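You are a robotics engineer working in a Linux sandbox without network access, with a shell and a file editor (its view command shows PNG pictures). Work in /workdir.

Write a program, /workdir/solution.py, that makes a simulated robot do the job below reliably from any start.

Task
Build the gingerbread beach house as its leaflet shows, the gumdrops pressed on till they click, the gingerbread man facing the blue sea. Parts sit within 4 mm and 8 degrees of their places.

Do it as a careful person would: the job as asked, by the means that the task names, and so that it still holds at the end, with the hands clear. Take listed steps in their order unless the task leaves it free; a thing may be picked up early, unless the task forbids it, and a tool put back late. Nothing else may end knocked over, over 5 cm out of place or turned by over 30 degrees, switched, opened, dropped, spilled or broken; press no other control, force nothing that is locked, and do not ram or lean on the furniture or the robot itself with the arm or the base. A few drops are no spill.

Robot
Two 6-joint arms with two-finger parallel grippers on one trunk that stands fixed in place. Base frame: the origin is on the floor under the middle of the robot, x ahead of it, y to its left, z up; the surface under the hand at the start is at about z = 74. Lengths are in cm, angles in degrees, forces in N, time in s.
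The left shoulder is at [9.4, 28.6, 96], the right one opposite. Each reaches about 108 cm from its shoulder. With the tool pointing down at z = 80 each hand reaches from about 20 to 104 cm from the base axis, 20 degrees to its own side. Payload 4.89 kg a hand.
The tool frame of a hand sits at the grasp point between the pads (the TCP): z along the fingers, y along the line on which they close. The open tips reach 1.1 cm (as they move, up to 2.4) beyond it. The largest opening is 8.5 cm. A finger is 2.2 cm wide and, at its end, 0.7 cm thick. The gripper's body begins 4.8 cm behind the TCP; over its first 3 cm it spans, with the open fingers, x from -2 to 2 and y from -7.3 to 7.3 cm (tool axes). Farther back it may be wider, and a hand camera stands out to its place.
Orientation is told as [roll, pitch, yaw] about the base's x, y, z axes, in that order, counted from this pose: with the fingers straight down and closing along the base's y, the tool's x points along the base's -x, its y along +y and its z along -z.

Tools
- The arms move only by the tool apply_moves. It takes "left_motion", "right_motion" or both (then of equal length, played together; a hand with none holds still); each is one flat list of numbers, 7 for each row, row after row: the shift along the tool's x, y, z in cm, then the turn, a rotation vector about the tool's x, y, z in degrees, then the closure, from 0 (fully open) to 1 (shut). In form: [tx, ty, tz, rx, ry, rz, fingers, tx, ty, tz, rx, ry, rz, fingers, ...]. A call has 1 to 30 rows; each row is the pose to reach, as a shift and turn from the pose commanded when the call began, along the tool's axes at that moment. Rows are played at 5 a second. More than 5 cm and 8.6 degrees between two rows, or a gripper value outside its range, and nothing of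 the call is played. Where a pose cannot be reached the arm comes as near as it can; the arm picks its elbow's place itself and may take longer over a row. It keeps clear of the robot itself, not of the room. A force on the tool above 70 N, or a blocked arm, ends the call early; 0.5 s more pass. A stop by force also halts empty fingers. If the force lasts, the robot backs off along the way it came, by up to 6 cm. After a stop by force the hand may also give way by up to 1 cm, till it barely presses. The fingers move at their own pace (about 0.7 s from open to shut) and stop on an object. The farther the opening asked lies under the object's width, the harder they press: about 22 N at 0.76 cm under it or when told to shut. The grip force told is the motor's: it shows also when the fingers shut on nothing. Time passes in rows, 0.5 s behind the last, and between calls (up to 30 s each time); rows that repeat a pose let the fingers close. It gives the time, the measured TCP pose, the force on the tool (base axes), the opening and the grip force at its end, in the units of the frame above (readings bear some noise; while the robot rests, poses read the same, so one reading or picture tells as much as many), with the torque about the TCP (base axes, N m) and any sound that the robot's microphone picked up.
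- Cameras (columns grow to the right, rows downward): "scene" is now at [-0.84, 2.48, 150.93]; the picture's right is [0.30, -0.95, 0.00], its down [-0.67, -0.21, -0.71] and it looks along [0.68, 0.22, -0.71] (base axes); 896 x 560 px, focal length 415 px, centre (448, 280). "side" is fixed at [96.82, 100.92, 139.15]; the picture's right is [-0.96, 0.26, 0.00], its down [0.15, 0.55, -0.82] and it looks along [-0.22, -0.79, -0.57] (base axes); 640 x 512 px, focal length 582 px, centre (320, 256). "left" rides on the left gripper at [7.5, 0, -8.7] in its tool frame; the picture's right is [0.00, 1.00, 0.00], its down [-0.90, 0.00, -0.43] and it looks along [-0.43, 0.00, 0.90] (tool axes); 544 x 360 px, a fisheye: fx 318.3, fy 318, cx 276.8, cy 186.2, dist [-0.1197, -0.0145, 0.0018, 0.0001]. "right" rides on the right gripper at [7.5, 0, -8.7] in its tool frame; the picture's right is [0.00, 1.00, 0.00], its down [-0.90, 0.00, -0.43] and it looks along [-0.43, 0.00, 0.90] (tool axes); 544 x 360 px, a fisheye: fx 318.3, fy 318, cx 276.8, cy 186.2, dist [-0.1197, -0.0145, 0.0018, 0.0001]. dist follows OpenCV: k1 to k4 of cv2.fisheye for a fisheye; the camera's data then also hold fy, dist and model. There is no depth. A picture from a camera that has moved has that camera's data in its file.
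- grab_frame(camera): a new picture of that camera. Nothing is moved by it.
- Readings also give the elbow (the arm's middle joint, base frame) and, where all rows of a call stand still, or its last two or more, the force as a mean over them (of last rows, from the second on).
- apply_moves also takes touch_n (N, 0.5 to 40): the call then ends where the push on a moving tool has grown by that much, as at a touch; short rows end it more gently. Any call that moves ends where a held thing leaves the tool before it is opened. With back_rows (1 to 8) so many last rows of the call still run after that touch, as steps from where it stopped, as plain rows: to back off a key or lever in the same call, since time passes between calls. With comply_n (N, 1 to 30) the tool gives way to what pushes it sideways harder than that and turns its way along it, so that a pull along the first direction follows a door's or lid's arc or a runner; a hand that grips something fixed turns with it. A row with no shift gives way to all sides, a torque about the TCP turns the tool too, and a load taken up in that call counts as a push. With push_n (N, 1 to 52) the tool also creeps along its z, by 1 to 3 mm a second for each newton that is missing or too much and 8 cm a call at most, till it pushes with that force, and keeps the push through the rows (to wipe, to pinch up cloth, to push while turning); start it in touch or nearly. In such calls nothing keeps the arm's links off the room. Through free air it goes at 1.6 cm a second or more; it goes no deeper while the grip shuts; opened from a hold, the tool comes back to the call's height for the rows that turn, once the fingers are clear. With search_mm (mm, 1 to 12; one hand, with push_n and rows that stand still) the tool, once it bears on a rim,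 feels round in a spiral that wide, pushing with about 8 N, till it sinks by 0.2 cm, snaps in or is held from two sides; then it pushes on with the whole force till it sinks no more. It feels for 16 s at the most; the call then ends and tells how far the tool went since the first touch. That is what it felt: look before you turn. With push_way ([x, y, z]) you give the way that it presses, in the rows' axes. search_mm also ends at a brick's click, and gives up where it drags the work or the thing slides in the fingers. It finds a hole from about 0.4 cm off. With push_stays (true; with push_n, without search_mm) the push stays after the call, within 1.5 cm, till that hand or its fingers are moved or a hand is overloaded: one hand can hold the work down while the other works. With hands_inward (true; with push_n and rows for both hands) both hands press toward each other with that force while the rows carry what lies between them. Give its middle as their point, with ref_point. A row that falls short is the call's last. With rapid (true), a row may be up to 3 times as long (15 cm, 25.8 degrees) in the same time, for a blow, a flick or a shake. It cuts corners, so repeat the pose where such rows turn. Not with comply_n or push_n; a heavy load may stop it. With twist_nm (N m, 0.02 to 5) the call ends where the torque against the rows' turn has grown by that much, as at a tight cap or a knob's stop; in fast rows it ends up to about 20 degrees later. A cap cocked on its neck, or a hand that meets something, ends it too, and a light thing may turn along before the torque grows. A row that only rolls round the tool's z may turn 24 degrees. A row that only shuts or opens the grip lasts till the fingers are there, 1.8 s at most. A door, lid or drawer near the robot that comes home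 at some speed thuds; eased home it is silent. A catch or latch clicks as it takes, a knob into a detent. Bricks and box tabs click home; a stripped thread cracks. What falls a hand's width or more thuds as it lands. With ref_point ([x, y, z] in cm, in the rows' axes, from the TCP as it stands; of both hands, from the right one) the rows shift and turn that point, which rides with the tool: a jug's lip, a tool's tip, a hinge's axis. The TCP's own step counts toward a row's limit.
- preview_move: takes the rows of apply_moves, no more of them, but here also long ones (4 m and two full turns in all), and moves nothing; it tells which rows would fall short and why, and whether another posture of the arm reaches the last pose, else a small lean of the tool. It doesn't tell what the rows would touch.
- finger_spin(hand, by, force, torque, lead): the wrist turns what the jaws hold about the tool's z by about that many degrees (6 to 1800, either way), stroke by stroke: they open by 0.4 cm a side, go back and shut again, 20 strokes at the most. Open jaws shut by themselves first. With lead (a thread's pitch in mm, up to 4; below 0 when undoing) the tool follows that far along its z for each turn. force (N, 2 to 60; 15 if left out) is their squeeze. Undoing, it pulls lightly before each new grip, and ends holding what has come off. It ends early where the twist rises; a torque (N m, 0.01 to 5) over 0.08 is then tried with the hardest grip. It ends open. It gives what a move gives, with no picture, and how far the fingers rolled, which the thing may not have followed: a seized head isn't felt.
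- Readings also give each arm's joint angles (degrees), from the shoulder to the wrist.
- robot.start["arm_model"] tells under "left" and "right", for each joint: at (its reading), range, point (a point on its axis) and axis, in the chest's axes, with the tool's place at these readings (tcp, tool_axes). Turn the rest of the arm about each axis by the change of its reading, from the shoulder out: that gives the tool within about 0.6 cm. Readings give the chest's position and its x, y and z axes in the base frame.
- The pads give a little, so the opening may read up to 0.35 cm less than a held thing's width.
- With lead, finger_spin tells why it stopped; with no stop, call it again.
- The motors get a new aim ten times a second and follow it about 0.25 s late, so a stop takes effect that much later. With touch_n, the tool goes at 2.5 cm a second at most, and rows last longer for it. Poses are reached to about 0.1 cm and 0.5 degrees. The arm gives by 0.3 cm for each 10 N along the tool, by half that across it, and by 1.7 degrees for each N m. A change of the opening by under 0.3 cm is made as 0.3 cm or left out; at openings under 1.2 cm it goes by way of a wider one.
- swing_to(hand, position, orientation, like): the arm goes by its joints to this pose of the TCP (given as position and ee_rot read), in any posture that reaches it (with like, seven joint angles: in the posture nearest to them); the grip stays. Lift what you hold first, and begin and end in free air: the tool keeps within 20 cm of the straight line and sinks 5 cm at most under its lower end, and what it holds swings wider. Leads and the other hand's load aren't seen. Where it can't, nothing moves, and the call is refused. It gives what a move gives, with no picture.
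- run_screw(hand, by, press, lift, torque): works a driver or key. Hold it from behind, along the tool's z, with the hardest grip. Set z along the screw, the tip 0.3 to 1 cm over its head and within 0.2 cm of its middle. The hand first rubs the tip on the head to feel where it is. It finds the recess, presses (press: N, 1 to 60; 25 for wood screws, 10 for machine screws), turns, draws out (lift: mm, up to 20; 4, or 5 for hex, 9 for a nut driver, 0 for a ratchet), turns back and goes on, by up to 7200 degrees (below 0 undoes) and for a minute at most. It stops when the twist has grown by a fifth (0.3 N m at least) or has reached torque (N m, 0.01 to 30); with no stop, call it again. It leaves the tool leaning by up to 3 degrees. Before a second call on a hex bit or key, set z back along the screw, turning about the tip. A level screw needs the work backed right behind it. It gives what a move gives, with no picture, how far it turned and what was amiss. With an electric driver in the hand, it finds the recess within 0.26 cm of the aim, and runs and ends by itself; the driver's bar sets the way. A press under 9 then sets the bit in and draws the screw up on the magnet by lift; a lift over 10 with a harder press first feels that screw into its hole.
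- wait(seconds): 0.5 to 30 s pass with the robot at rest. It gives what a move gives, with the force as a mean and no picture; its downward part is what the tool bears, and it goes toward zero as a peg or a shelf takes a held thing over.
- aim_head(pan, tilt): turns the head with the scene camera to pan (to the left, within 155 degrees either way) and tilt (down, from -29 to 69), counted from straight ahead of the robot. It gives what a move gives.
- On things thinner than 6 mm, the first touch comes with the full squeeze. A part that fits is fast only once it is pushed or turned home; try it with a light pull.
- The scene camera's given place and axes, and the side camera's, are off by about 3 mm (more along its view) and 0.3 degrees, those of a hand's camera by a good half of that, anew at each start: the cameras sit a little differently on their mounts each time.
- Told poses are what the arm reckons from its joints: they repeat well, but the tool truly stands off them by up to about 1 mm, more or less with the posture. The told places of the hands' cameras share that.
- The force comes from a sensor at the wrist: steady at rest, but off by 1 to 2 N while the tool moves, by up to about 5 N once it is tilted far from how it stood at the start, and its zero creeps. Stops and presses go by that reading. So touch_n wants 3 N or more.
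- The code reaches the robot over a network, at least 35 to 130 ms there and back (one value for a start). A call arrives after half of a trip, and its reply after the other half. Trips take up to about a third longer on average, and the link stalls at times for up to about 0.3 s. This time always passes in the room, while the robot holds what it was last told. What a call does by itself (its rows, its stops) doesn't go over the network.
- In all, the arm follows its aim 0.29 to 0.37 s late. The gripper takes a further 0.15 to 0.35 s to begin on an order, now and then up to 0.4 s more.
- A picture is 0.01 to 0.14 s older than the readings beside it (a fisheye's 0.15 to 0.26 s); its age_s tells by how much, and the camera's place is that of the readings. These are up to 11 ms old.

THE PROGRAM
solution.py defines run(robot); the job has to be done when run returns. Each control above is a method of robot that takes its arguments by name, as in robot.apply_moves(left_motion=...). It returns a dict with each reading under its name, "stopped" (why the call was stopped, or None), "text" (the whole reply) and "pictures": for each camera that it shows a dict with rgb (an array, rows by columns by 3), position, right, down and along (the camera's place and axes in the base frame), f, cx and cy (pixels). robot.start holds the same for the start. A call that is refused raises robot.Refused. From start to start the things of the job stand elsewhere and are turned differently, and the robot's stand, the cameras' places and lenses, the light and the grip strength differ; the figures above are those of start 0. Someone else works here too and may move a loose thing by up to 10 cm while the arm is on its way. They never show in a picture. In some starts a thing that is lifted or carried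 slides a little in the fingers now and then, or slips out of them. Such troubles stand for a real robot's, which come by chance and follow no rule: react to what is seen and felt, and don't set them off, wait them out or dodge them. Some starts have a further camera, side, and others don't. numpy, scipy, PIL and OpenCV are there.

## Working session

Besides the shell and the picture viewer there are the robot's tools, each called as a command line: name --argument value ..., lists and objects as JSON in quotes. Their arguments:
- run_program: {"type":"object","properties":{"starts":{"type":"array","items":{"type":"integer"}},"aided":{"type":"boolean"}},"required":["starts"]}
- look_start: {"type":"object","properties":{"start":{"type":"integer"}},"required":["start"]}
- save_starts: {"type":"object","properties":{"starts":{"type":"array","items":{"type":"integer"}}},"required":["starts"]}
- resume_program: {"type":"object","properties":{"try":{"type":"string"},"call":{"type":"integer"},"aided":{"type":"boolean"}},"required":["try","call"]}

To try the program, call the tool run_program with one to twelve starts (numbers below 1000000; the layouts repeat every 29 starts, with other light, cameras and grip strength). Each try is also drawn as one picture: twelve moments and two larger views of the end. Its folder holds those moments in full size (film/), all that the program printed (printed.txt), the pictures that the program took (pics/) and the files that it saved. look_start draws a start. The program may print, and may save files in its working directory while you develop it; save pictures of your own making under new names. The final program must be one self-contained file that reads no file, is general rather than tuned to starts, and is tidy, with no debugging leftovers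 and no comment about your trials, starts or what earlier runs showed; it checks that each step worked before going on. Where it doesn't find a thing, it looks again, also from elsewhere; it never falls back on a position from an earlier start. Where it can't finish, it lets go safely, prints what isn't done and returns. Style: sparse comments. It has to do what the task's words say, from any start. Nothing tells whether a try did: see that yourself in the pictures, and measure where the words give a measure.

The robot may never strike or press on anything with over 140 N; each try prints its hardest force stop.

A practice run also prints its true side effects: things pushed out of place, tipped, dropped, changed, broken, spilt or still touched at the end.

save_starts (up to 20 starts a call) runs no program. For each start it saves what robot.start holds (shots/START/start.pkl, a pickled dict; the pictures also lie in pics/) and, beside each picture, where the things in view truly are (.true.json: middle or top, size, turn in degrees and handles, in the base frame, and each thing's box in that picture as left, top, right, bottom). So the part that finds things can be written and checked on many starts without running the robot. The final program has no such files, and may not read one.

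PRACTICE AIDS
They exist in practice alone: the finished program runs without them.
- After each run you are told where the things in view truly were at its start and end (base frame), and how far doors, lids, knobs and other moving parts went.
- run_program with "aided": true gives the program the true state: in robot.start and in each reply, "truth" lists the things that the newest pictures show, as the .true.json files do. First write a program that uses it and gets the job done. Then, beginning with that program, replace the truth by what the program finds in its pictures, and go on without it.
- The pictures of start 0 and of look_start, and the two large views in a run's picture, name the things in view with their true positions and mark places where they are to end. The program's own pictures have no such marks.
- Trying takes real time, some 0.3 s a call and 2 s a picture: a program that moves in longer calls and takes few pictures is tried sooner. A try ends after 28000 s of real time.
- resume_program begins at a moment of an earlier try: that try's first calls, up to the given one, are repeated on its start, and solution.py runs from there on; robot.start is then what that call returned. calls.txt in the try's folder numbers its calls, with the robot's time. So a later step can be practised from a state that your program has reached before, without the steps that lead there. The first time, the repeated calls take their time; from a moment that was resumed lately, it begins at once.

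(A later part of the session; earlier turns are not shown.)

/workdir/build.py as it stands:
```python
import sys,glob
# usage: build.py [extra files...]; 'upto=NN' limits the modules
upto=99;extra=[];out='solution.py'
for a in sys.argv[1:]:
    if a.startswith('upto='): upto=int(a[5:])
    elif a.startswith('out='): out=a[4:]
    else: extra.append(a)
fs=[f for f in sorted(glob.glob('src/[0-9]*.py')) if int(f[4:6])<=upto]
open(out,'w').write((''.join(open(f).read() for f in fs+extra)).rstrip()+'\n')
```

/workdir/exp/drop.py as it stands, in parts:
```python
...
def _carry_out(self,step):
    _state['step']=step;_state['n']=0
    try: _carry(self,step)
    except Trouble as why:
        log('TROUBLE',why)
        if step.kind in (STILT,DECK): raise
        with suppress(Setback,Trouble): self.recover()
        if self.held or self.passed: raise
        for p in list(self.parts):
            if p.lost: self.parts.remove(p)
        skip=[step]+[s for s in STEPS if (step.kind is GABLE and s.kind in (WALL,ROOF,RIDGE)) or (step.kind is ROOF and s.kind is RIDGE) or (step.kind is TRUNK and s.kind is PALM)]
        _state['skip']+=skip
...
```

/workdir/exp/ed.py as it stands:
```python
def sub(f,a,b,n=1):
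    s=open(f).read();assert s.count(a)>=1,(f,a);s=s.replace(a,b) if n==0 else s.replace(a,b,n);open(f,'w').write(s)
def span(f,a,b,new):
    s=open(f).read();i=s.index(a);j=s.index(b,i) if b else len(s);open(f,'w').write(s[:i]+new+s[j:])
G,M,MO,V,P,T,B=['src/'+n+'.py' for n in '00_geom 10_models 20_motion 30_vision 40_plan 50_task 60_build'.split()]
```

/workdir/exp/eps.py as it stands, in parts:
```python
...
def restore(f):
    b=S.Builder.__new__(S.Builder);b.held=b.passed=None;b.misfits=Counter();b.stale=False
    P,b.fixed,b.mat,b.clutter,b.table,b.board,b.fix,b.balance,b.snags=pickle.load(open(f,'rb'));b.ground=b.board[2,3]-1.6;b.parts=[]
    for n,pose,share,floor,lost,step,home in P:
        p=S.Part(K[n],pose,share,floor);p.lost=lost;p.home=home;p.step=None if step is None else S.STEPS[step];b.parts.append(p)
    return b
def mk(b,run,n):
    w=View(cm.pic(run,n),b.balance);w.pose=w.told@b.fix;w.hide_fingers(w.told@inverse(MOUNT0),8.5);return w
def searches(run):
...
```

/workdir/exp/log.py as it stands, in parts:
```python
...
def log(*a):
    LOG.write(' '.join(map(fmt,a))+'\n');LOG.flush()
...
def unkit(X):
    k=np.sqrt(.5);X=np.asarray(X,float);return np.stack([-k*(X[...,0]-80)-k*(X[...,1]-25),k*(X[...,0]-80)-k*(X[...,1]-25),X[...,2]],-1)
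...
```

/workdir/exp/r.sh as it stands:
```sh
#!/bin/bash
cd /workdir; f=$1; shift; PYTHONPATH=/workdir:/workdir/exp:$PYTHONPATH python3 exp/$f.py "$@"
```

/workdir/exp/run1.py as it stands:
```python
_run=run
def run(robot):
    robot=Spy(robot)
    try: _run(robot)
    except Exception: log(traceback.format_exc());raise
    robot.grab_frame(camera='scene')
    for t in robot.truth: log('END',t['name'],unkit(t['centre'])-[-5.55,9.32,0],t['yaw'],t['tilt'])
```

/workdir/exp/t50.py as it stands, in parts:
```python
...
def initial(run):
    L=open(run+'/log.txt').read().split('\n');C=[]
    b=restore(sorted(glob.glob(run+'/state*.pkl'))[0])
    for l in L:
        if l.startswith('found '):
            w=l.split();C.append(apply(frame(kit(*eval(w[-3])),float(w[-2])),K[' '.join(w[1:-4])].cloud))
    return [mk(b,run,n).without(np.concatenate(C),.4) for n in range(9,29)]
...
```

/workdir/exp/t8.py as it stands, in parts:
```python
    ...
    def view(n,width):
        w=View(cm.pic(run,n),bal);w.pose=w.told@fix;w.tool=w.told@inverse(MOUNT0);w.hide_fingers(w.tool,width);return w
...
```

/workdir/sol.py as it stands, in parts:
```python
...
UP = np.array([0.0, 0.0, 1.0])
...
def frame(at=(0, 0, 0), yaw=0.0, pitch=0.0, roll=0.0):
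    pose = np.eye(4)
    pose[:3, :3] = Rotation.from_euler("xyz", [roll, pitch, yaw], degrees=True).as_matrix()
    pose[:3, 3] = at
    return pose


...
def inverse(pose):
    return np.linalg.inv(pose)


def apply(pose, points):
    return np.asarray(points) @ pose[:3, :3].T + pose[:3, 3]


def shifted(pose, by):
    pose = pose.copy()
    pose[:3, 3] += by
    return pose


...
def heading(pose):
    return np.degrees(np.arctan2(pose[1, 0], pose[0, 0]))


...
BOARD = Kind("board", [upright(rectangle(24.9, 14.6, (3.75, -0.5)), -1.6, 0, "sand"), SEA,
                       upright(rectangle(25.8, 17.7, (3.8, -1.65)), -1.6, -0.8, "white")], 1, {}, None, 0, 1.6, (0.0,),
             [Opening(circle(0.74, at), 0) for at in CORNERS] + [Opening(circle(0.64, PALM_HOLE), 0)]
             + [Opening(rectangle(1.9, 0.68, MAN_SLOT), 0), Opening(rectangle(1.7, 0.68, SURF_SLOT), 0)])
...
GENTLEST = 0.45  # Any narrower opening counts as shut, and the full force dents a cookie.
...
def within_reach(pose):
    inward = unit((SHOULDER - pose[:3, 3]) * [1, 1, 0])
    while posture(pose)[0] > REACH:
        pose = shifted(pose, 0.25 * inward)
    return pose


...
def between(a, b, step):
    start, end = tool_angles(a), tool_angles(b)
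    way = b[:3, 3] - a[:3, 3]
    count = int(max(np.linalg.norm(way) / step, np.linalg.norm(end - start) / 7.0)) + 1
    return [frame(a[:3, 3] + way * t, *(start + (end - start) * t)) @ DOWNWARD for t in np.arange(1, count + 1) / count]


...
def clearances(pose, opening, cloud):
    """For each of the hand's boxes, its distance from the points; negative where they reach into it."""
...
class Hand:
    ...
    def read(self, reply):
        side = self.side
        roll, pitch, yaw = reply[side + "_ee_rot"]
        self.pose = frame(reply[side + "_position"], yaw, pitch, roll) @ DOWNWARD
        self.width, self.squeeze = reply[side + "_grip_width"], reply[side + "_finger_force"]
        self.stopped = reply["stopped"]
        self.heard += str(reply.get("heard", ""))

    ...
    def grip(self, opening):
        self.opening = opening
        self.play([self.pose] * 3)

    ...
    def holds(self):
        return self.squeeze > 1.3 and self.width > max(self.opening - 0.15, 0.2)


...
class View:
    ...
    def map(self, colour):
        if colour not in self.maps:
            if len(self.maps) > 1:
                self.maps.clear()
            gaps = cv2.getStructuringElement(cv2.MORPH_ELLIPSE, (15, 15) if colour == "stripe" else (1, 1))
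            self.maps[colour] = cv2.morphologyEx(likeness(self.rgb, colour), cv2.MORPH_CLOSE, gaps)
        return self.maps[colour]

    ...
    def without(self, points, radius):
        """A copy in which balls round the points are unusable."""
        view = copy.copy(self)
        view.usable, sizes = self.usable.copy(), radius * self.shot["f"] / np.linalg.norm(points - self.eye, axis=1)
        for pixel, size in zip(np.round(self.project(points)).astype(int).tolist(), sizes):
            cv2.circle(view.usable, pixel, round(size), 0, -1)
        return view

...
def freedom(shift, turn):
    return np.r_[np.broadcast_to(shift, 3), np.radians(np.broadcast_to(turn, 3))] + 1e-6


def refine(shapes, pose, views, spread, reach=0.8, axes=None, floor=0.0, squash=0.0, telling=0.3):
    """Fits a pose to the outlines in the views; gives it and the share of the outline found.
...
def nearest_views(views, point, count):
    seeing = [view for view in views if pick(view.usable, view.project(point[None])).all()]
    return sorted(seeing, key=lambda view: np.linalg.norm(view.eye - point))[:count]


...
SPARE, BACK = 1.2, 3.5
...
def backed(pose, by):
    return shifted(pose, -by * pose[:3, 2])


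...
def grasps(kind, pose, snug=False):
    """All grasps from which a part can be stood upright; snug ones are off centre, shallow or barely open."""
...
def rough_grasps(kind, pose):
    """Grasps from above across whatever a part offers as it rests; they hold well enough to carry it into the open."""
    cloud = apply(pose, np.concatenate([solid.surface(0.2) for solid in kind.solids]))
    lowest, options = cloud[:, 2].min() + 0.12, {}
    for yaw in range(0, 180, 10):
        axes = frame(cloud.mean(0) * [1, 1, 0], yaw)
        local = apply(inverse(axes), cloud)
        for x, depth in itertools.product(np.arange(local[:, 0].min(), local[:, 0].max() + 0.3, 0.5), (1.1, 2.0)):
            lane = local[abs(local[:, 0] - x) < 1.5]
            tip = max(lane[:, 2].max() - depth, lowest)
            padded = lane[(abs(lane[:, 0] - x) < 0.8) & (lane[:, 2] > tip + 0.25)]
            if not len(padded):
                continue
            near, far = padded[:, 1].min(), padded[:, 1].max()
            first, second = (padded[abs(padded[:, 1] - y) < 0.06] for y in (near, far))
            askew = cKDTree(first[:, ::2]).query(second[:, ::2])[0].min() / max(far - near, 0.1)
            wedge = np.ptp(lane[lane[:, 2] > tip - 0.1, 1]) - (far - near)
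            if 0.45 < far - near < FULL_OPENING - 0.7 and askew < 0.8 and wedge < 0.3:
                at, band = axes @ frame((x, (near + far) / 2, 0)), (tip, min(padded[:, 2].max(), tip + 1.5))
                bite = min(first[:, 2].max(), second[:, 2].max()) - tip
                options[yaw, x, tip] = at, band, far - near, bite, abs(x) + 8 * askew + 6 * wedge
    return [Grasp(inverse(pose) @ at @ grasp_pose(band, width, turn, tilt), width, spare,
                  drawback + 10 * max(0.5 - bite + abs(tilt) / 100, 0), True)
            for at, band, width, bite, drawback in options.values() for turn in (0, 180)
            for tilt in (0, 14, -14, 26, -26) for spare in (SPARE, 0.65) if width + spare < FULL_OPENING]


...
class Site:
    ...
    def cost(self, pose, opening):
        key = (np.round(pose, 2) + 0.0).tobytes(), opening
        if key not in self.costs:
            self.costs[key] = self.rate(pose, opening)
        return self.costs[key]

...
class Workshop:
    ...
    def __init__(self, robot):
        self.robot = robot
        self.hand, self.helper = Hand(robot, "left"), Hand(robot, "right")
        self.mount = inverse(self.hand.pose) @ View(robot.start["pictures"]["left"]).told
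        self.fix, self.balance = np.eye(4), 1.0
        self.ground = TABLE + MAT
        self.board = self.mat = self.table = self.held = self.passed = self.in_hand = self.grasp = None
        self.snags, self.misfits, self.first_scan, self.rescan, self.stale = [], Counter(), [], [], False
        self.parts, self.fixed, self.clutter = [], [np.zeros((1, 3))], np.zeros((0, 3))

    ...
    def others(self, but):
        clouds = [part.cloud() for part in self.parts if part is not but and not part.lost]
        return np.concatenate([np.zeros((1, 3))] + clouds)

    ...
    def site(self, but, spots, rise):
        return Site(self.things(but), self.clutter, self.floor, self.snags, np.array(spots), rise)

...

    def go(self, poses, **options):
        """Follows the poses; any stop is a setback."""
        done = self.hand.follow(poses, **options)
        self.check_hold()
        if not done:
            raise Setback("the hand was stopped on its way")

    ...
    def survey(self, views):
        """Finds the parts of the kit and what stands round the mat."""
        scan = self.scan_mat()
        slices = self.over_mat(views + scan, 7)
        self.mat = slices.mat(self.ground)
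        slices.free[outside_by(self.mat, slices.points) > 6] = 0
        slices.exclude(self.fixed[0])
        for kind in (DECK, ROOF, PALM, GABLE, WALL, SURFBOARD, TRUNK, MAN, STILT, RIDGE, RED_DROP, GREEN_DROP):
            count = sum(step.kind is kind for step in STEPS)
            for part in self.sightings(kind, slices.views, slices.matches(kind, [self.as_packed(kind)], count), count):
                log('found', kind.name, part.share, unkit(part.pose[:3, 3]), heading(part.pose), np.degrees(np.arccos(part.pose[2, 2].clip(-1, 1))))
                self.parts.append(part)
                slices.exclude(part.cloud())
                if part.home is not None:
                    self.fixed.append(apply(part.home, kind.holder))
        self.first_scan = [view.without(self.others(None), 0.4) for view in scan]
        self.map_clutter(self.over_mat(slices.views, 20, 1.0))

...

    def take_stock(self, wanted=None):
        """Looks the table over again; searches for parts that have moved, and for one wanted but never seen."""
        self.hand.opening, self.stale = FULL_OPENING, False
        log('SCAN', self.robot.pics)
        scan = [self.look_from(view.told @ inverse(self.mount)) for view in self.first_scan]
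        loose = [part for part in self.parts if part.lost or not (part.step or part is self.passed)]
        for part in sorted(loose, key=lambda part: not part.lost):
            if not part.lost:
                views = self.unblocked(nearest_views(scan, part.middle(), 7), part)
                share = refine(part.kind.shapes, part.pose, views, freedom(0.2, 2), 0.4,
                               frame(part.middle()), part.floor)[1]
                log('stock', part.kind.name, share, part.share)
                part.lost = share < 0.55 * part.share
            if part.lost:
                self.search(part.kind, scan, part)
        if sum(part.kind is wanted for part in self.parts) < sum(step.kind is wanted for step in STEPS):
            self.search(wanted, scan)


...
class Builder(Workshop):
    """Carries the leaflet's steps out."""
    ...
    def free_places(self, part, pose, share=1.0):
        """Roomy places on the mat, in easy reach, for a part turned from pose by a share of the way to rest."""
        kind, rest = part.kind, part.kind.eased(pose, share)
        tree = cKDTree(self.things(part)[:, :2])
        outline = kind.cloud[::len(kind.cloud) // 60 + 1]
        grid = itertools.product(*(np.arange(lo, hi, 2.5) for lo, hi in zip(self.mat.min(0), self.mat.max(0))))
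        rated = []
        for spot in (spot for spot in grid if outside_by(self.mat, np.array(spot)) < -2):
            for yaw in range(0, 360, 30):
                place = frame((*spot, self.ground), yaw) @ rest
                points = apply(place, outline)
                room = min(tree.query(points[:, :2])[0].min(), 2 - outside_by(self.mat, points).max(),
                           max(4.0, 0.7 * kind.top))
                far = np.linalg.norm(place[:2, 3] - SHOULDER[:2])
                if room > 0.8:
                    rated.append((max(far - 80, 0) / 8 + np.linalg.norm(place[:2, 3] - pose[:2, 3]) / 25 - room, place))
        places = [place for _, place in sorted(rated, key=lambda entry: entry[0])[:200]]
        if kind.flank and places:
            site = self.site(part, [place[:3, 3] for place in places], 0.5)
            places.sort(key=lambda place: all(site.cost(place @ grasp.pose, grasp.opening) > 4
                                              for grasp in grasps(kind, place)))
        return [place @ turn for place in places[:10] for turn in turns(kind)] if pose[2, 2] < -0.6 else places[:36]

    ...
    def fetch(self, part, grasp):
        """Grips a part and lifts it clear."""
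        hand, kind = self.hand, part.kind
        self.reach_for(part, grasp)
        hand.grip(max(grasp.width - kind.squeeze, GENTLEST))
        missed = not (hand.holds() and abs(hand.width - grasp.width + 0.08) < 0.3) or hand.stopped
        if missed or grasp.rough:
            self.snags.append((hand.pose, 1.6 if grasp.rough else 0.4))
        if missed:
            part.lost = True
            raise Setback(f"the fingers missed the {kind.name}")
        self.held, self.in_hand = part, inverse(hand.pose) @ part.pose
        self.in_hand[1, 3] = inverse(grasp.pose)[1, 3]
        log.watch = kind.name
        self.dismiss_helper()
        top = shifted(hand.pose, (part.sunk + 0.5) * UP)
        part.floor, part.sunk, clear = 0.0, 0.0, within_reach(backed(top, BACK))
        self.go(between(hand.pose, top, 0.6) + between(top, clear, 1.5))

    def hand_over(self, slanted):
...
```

```bash
cd /workdir && cp -r src src_v9 && PYTHONPATH=exp python3 - <<'E'
from ed import *
sub(P,"0.5), (1.1, 2.0)):","0.5), (1.1, 2.0, 3.2)):")
sub(B,"""            places.sort(key=lambda place: all(site.cost(place @ grasp.pose, grasp.opening) > 4
                                              for grasp in grasps(kind, place)))
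""","""            easy = lambda place: (1 for grasp in grasps(kind, place) if site.cost(place @ grasp.pose, grasp.opening) < 5)
            places.sort(key=lambda place: -sum(itertools.islice(easy(place), 8 if kind.size > 2 else 2)))
""")
sub(B,"""        missed = not (hand.holds() and abs(hand.width - grasp.width + 0.08) < 0.3) or hand.stopped
""","""        for _ in range(3 * grasp.rough):
            if hand.squeeze < 5 and hand.opening > GENTLEST + 0.32:
                hand.grip(hand.opening - 0.32)
        missed = not (hand.holds() and abs(hand.width - grasp.width + 0.08) < 0.3 + grasp.rough) or hand.stopped
""")
sub(B,"""        part.floor, part.sunk, clear = 0.0, 0.0, within_reach(backed(top, BACK))
        self.go(between(hand.pose, top, 0.6) + between(top, clear, 1.5))
""","""        part.floor = part.sunk = 0.0
        clear = max(map(within_reach, (backed(top, BACK), shifted(top, BACK * UP))),
                    key=lambda end: self.room_along(between(top, end, 0.5)))
        log('lift', (clear - top)[:3, 3], self.room_along(between(top, clear, 0.5)))
        self.go(between(hand.pose, top, 0.6) + between(top, clear, 1.5))
""")
sub(T,"""    def go(self, poses, **options):
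""","""    def room_along(self, poses):
        \"\"\"The room that the hand and its load have along the poses, where it is tight.\"\"\"
        things, load = self.things(self.held), apply(self.in_hand, self.held.kind.cloud)
        gaps = cKDTree(things).query([apply(pose, load) for pose in poses])[0]
        return min(0.3, gaps.min(), *(clearances(pose, self.hand.width, things).min() for pose in poses))

    def go(self, poses, **options):
""")
E
export OMP_NUM_THREADS=1; python3 build.py out=sol.py; exp/r.sh t63; exp/r.sh t62 | head -3 | cut -c1-400
cat > exp/t64.py <<'E'
# board movement between the first scan and later scans
from eps import *
import t50
for run in sys.argv[1:]:
    run=glob.glob('runs/'+run)[0];first=t50.initial(run)
    for e in searches(run)[:int(os.environ.get('N',8))]:
        b=t50.load(run,e,first);scan=[mk(b,run,n) for n in e['scan']];t=time.time()
        known=b.others(None);mid=apply(b.board,BOARD.middle)
        pairs=sorted(zip(first,scan),key=lambda p:np.linalg.norm(p[0].eye-mid))[:10]
        R=[]
        for k in (0,1):
            V=[p[k].without(known,.5) for p in pairs]
            for v,p in zip(V,pairs): v.usable&=p[0].usable
            R.append(refine(BOARD.solids,b.board,V,freedom((2,2,0),(0,0,5)),2.0,frame(mid)))
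        mv=R[1][0]@inverse(R[0][0])
        print(run[-3:],e['n'],e['name'],np.round(unkit(apply(mv,mid))-unkit(mid),2)[:2],round(heading(mv),2),'abs',np.round((R[0][0]-b.board)[:2,3],2),round(R[0][1],2),round(R[1][1],2),f'{time.time()-t:.0f}s',flush=True)
E
sed -i '1a import os' exp/t64.py; exp/r.sh t64 '044*267' '044*269' '044*272'
```

```text
[('deck', 4, np.False_), ('roof', 13, False), ('roof', 14, False), ('palm top', 17, np.False_), ('gable', 9, np.False_), ('wall', 11, np.False_), ('surfboard', None, False), ('palm trunk', 16, np.False_), ('gingerbread man', None, True), ('stilt', 0, np.False_), ('stilt', 3, np.False_), ('stilt', 1, np.False_), ('ridge', 15, False), ('red gumdrop', 6, np.False_), ('green gumdrop', 5, np.False_), ('green gumdrop', 7, np.False_), ('stilt', 2, False), ('red gumdrop', 8, False), ('gable', 10, False), ('wall', None, np.False_)]
115.93 74.90770129245716 0.01260301828695051
1140 12 [4.7, 4.9, 5.2, 5.3, 5.6, 5.7, 5.9, 6.0, 6.1, 6.3]
way 0 2 12 inf None
way 1 36 1140 inf None
way 2 36 1140 inf None
way 3 36 1140 4.74938531142772 (np.float64(5.386272169109194), array([20.,  0.,  0.]))
-115.93 74.90770129245716 0.07397519085779101
1180 12 [4.7, 4.9, 5.2, 5.4, 5.4, 5.6, 5.8, 5.9, 6.1, 6.3]
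way 0 2 12 inf None
way 1 36 1180 inf None
way 2 36 1180 inf None
way 3 36 1180 4.7329689872155765 (np.float64(5.3862721691091915), array([20.,  0.,  0.]))
[('stilt', 2), ('stilt', 1), ('stilt', 0)]
3
36 [([21.1, -0.3], 35), ([22.2, 0.1], 5), ([21.1, 3.3], 35), ([22.8, 1.5], 35), ([19.4, -0.9], -55), ([16.2, 5.0], -85), ([12.2, -5.6], 35), ([16.2, 1.5], -85), ([18.3, 7.9], 95), ([20.4, -1.7], 5), ([20.9, 4.8], 65), ([18.7, 0.1], 5)]
267 51 stilt [-0.   -0.01] 0.01 abs [ 0.01 -0.11] 0.28 0.3 3s
267 122 gable [-0.02  0.02] -0.01 abs [-0.01 -0.14] 0.29 0.29 4s
267 128 roof [-0.02  0.02] -0.02 abs [-0.01 -0.13] 0.29 0.28 4s
267 176 gable [-0.02 -0.  ] -0.06 abs [-0.01 -0.14] 0.29 0.3 3s
267 224 gable [-0.02  0.01] -0.07 abs [-0.01 -0.14] 0.29 0.3 3s
267 272 gable [-0.  0.] -0.21 abs [-0.01 -0.14] 0.29 0.3 3s
267 320 gable [-0.01  0.02] 0.03 abs [-0.01 -0.14] 0.29 0.32 3s
267 415 gable [ 1.59 -0.15] 0.8 abs [-0.01 -0.14] 0.29 0.27 3s
269 51 stilt [-0.01 -0.01] -0.05 abs [ 0.  -0.1] 0.33 0.32 3s
269 113 red gumdrop [-0.01  0.02] -0.03 abs [-0.01 -0.11] 0.33 0.32 3s
269 150 gable [-0.03  0.05] 0.05 abs [-0.01 -0.11] 0.33 0.33 3s
269 184 wall [-0.03  0.02] -0.03 abs [-0.01 -0.11] 0.33 0.31 3s
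269 264 gingerbread man [-0.02  0.01] -0.08 abs [-0.01 -0.11] 0.34 0.33 3s
269 313 gingerbread man [-0.02  0.01] -0.04 abs [-0.01 -0.11] 0.34 0.33 3s
269 392 surfboard [-0.02  0.02] 0.23 abs [-0.01 -0.12] 0.34 0.32 3s
269 441 surfboard [-0.01  0.06] 0.06 abs [-0.01 -0.12] 0.34 0.32 3s
272 61 stilt [0.04 0.02] -0.13 abs [-0.   -0.08] 0.32 0.31 4s
272 117 gable [0.03 0.02] -0.08 abs [ 0.03 -0.1 ] 0.33 0.34 4s
272 156 wall [-0.03  0.02] 0.04 abs [ 0.03 -0.1 ] 0.33 0.3 4s
272 221 gingerbread man [ 0.04 -0.01] -0.22 abs [ 0.03 -0.1 ] 0.33 0.31 4s
272 385 surfboard [0.03 0.02] -0.06 abs [ 0.03 -0.1 ] 0.33 0.33 4s
272 414 surfboard [ 0.04 -0.01] 0.07 abs [ 0.03 -0.1 ] 0.33 0.32 4s
272 462 surfboard [ 0.03 -0.03] -0.28 abs [ 0.03 -0.1 ] 0.33 0.32 4s
272 565 gingerbread man [ 0.02 -0.02] -0.16 abs [ 0.03 -0.1 ] 0.34 0.29 4s
```

```bash
cd /workdir && PYTHONPATH=exp python3 - <<'E'
from ed import *
sub(T,"""    def take_stock(self, wanted=None):
""","""    def follow_board(self, scan):
        \"\"\"Notes where the board, with all that stands on it, has been pushed to.\"\"\"
        for shapes, reach, least in ((BOARD.solids, 2.0, 0.35), (BOARD.solids, 0.6, 0), (BOARD.openings, 0.4, 0)):
            centre, known = frame(apply(self.board, BOARD.middle)), self.others(None)
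            views = [view.without(known, 0.5) for view in nearest_views(scan, centre[:3, 3], 10)]
            board = refine(shapes, self.board, views, freedom((reach, reach, 0), (0, 0, 2 * reach)), reach, centre)[0]
            cloud, move = apply(board, BOARD.cloud), board @ inverse(self.board)
            log('board moved', np.linalg.norm(cloud - self.fixed[0], axis=1).max(), unkit(board[:3, 3]), heading(board))
            if np.linalg.norm(cloud - self.fixed[0], axis=1).max() < least:
                return
            self.board, self.fixed[0] = board, cloud
            for part in (part for part in self.parts if part.step):
                part.pose, part.place = move @ part.pose, move @ part.place

    def take_stock(self, wanted=None):
""")
sub(T,"""        loose = [part for part in self.parts if part.lost or not""","""        self.follow_board(scan)
        loose = [part for part in self.parts if part.lost or not""")
E
export OMP_NUM_THREADS=1; python3 build.py out=sol.py; cat > exp/t64.py <<'E'
from eps import *
import t50,os
for run in sys.argv[1:]:
    run=glob.glob('runs/'+run)[0];out=[]
    S.log=lambda *a:out.append(f'{a[1]:.2f}' if a[1]<.35 and len(out)>=0 and not os.environ.get('V') else f'{a[1]:.2f}{np.round(a[2][:2],2)}{a[3]:.1f}')
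    for e in searches(run)[int(os.environ.get('A',0)):int(os.environ.get('N',9))]:
        b=restore(f"{run}/state{e['n']}.pkl");b.fixed[0]=apply(b.board,BOARD.cloud)
        for p in b.parts: p.place=p.pose
        b.follow_board([mk(b,run,n) for n in e['scan']])
    print(run[5:],*out,flush=True)
E
V=1 A=6 N=11 exp/r.sh t64 '044*267'; N=5 exp/r.sh t64 '044*268' '044*269' '044*270' '044*271' '044*272' '042*262' '042*263' '042*266' '031*233' '031*234' '031*235' '031*236' '031*237' '031*238'
```

```text
044_start267 0.15[-10.32   4.39]-135.2 1.80[-8.74  4.19]-134.5 0.05[-8.77  4.18]-134.4 0.13[-8.8  4.1]-134.5 1.77[-8.78  4.2 ]-134.4 0.02[-8.76  4.19]-134.4 0.13[-8.79  4.1 ]-134.5 1.76[-8.8   4.21]-134.4 0.03[-8.79  4.19]-134.3 0.15[-8.8  4.1]-134.5 1.74[-8.78  4.19]-134.6 0.07[-8.81  4.19]-134.4 0.12[-8.79  4.14]-134.6
044_start268 0.15 0.19 0.19 0.15 0.17
044_start269 0.09 0.17 0.15 0.28 0.23
044_start270 0.11
044_start271 0.20 0.16 0.21 0.15 0.11
044_start272 0.11 0.14 0.12 0.13 0.15
042_start262 0.20 0.41[-5.43  9.64]-135.7 0.51[-5.46  9.93]-135.0 0.54[-5.52  9.41]-135.0
042_start263 0.12
042_start266 0.11
031_start233 0.15 0.18 0.20 0.23 0.10
031_start234 0.22 0.55[-5.49  9.74]-136.1 0.46[-5.48  9.92]-135.2 0.53[-5.54  9.39]-135.2 0.28 0.27 0.46[-5.48  9.72]-135.7 0.26 0.40[-5.56  9.41]-135.2
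031_start235 0.13 0.51[-5.48  9.76]-135.0 0.00 0.50[-5.53  9.26]-135.0 0.20 0.21 0.54[-5.41  9.56]-136.1 0.52[-5.43  9.74]-135.0 0.50[-5.51  9.27]-135.1
031_start236 0.12 0.16 0.12 0.16 0.20
031_start237 0.15 0.15 0.13 0.14 0.10
031_start238 0.11 0.13 0.17 0.19 0.16
```

```bash
cd /workdir && PYTHONPATH=exp python3 - <<'E'
from ed import *
s=open(T).read()
a=s.index("    def follow_board(self, scan):");b=s.index("    def take_stock(self, wanted=None):")
s=s[:a]+'''    def follow_board(self, scan):
        """Notes where the board, with all that stands on it, has been pushed to since the first scan."""
        for least in (0.25, 0):
            known, centre = self.others(None), frame(apply(self.board, BOARD.middle))
            pairs = sorted(zip(self.first_scan, scan), key=lambda pair: np.linalg.norm(pair[0].eye - centre[:3, 3]))[:10]
            old, new = ([pair[i].without(known, 0.5) for pair in pairs] for i in (0, 1))
            for before, view in zip(old, new):
                view.usable = before.usable
            then, now = (refine(BOARD.solids, board, views, freedom((2, 2, 0), (0, 0, 5)), 2.0, centre)[0]
                         for board, views in ((self.first_board, old), (self.board, new)))
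            move = now @ inverse(then) @ self.first_board @ inverse(self.board)
            cloud = apply(move, self.fixed[0])
            log('board moved', np.linalg.norm(cloud - self.fixed[0], axis=1).max(), unkit((move @ self.board)[:3, 3]), heading(move))
            if np.linalg.norm(cloud - self.fixed[0], axis=1).max() < least:
                return
            self.board, self.fixed[0] = move @ self.board, cloud
            for part in (part for part in self.parts if part.step):
                part.pose, part.place = move @ part.pose, move @ part.place

'''+s[b:]
open(T,'w').write(s)
sub(T,"self.board = self.mat = self.table = self.held = self.passed = self.in_hand = self.grasp = None","self.board = self.first_board = self.mat = self.table = None\n        self.held = self.passed = self.in_hand = self.grasp = None")
sub(T,"        self.first_scan = [view.without(self.others(None), 0.4) for view in scan]\n","        self.first_scan, self.first_board = [view.without(self.others(None), 0.4) for view in scan], self.board\n")
E
export OMP_NUM_THREADS=1; python3 build.py out=sol.py; cat > exp/t64.py <<'E'
from eps import *
import t50,os
for run in sys.argv[1:]:
    run=glob.glob('runs/'+run)[0];out=[];first=t50.initial(run)
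    S.log=lambda *a:out.append(f'{a[1]:.2f}' if a[1]<.25 and not os.environ.get('V') else f'{a[1]:.2f}{np.round(a[2][:2],2)}{a[3]:.1f}')
    for e in searches(run)[int(os.environ.get('A',0)):int(os.environ.get('N',9))]:
        b=restore(f"{run}/state{e['n']}.pkl");b.fixed[0]=apply(b.board,BOARD.cloud);b.first_scan=first;b.first_board=b.board
        for p in b.parts: p.place=p.pose
        b.follow_board([mk(b,run,n) for n in e['scan']])
    print(run[5:],*out,flush=True)
E
V=1 A=6 N=11 exp/r.sh t64 '044*267'; N=5 exp/r.sh t64 '044*268' '044*269' '044*270' '044*271' '044*272' '042*262' '042*263' '042*266' '031*233' '031*234' '031*235' '031*236' '031*237' '031*238'
```

```text
044_start267 0.03[-10.43   4.3 ]0.0 1.74[-8.84  4.09]0.8 0.03[-8.83  4.08]0.1 1.74[-8.84  4.1 ]0.8 0.02[-8.83  4.09]-0.0 1.70[-8.9   4.11]0.9 0.07[-8.85  4.1 ]-0.1 1.66[-8.9   4.11]0.7 0.05[-8.85  4.1 ]-0.0
044_start268 0.04 0.06 0.06 0.07 0.08
044_start269 0.02 0.03 0.07 0.04 0.04
044_start270 0.02
044_start271 0.06 0.05 0.08 0.03 0.02
044_start272 0.08 0.06 0.05 0.09 0.05
042_start262 0.05 0.09
042_start263 0.10
042_start266 0.08
031_start233 0.03 0.03 0.04 0.04 0.05
031_start234 0.03 0.06 0.06 0.06 0.12
031_start235 0.02 0.05 0.04 0.02 0.07
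031_start236 0.01 0.05 0.03 0.03 0.06
031_start237 0.01 0.10 0.03 0.05 0.04
031_start238 0.03 0.07 0.01 0.06 0.06
```

```bash
cd /workdir; for r in runs/044*; do grep -E "^  #[0-9]+ t" $r/log.txt | tail -1 | cut -c1-30; stat -c %y $r/log.txt; done
```

```text
  #5427 t10123/17469 20  [7.07
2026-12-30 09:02:43.656294773 +0000
  #1262 t2155/3427 20  [6.97,-
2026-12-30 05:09:02.183703371 +0000
  #1261 t2273/3462 20  [7.03,-
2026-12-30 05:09:17.215704005 +0000
  #1470 t2169/3033 18  [7.28,-
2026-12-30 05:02:07.583685884 +0000
  #1798 t2982/4511 20  [6.92,-
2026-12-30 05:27:07.087749130 +0000
  #1670 t2818/4244 20  [7.01,-
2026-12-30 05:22:18.839736973 +0000
```

```bash
cd /workdir && cat > exp/pick.py <<'E'


PICK=lambda r:[int(r.choice([0,1,2,3,5,6,7,8])),int(r.integers(9,13)),int(r.choice([4,13,14,15,17])),int(r.choice([16,18,19]))]
E
cat > exp/limit.py <<'E'


class TimeUp(Exception): pass
_attempt=Builder.attempt
def _attempt2(self,step):
    if time.time()-self.robot.t0>4800: raise TimeUp
    return _attempt(self,step)
Builder.attempt=_attempt2
_build=Builder.build
def _build2(self):
    try: _build(self)
    except TimeUp: log('TROUBLE time up');print('TIME UP')
Builder.build=_build2
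E
sed -i "s/        log('TROUBLE',why)/        log('TROUBLE',why);print('HARNESS SKIPS:',why)/" exp/drop.py
python3 build.py exp/log.py exp/limit.py exp/pick.py exp/drop.py exp/run1.py; cp -r src src_v10
```

```text
(no output)
```

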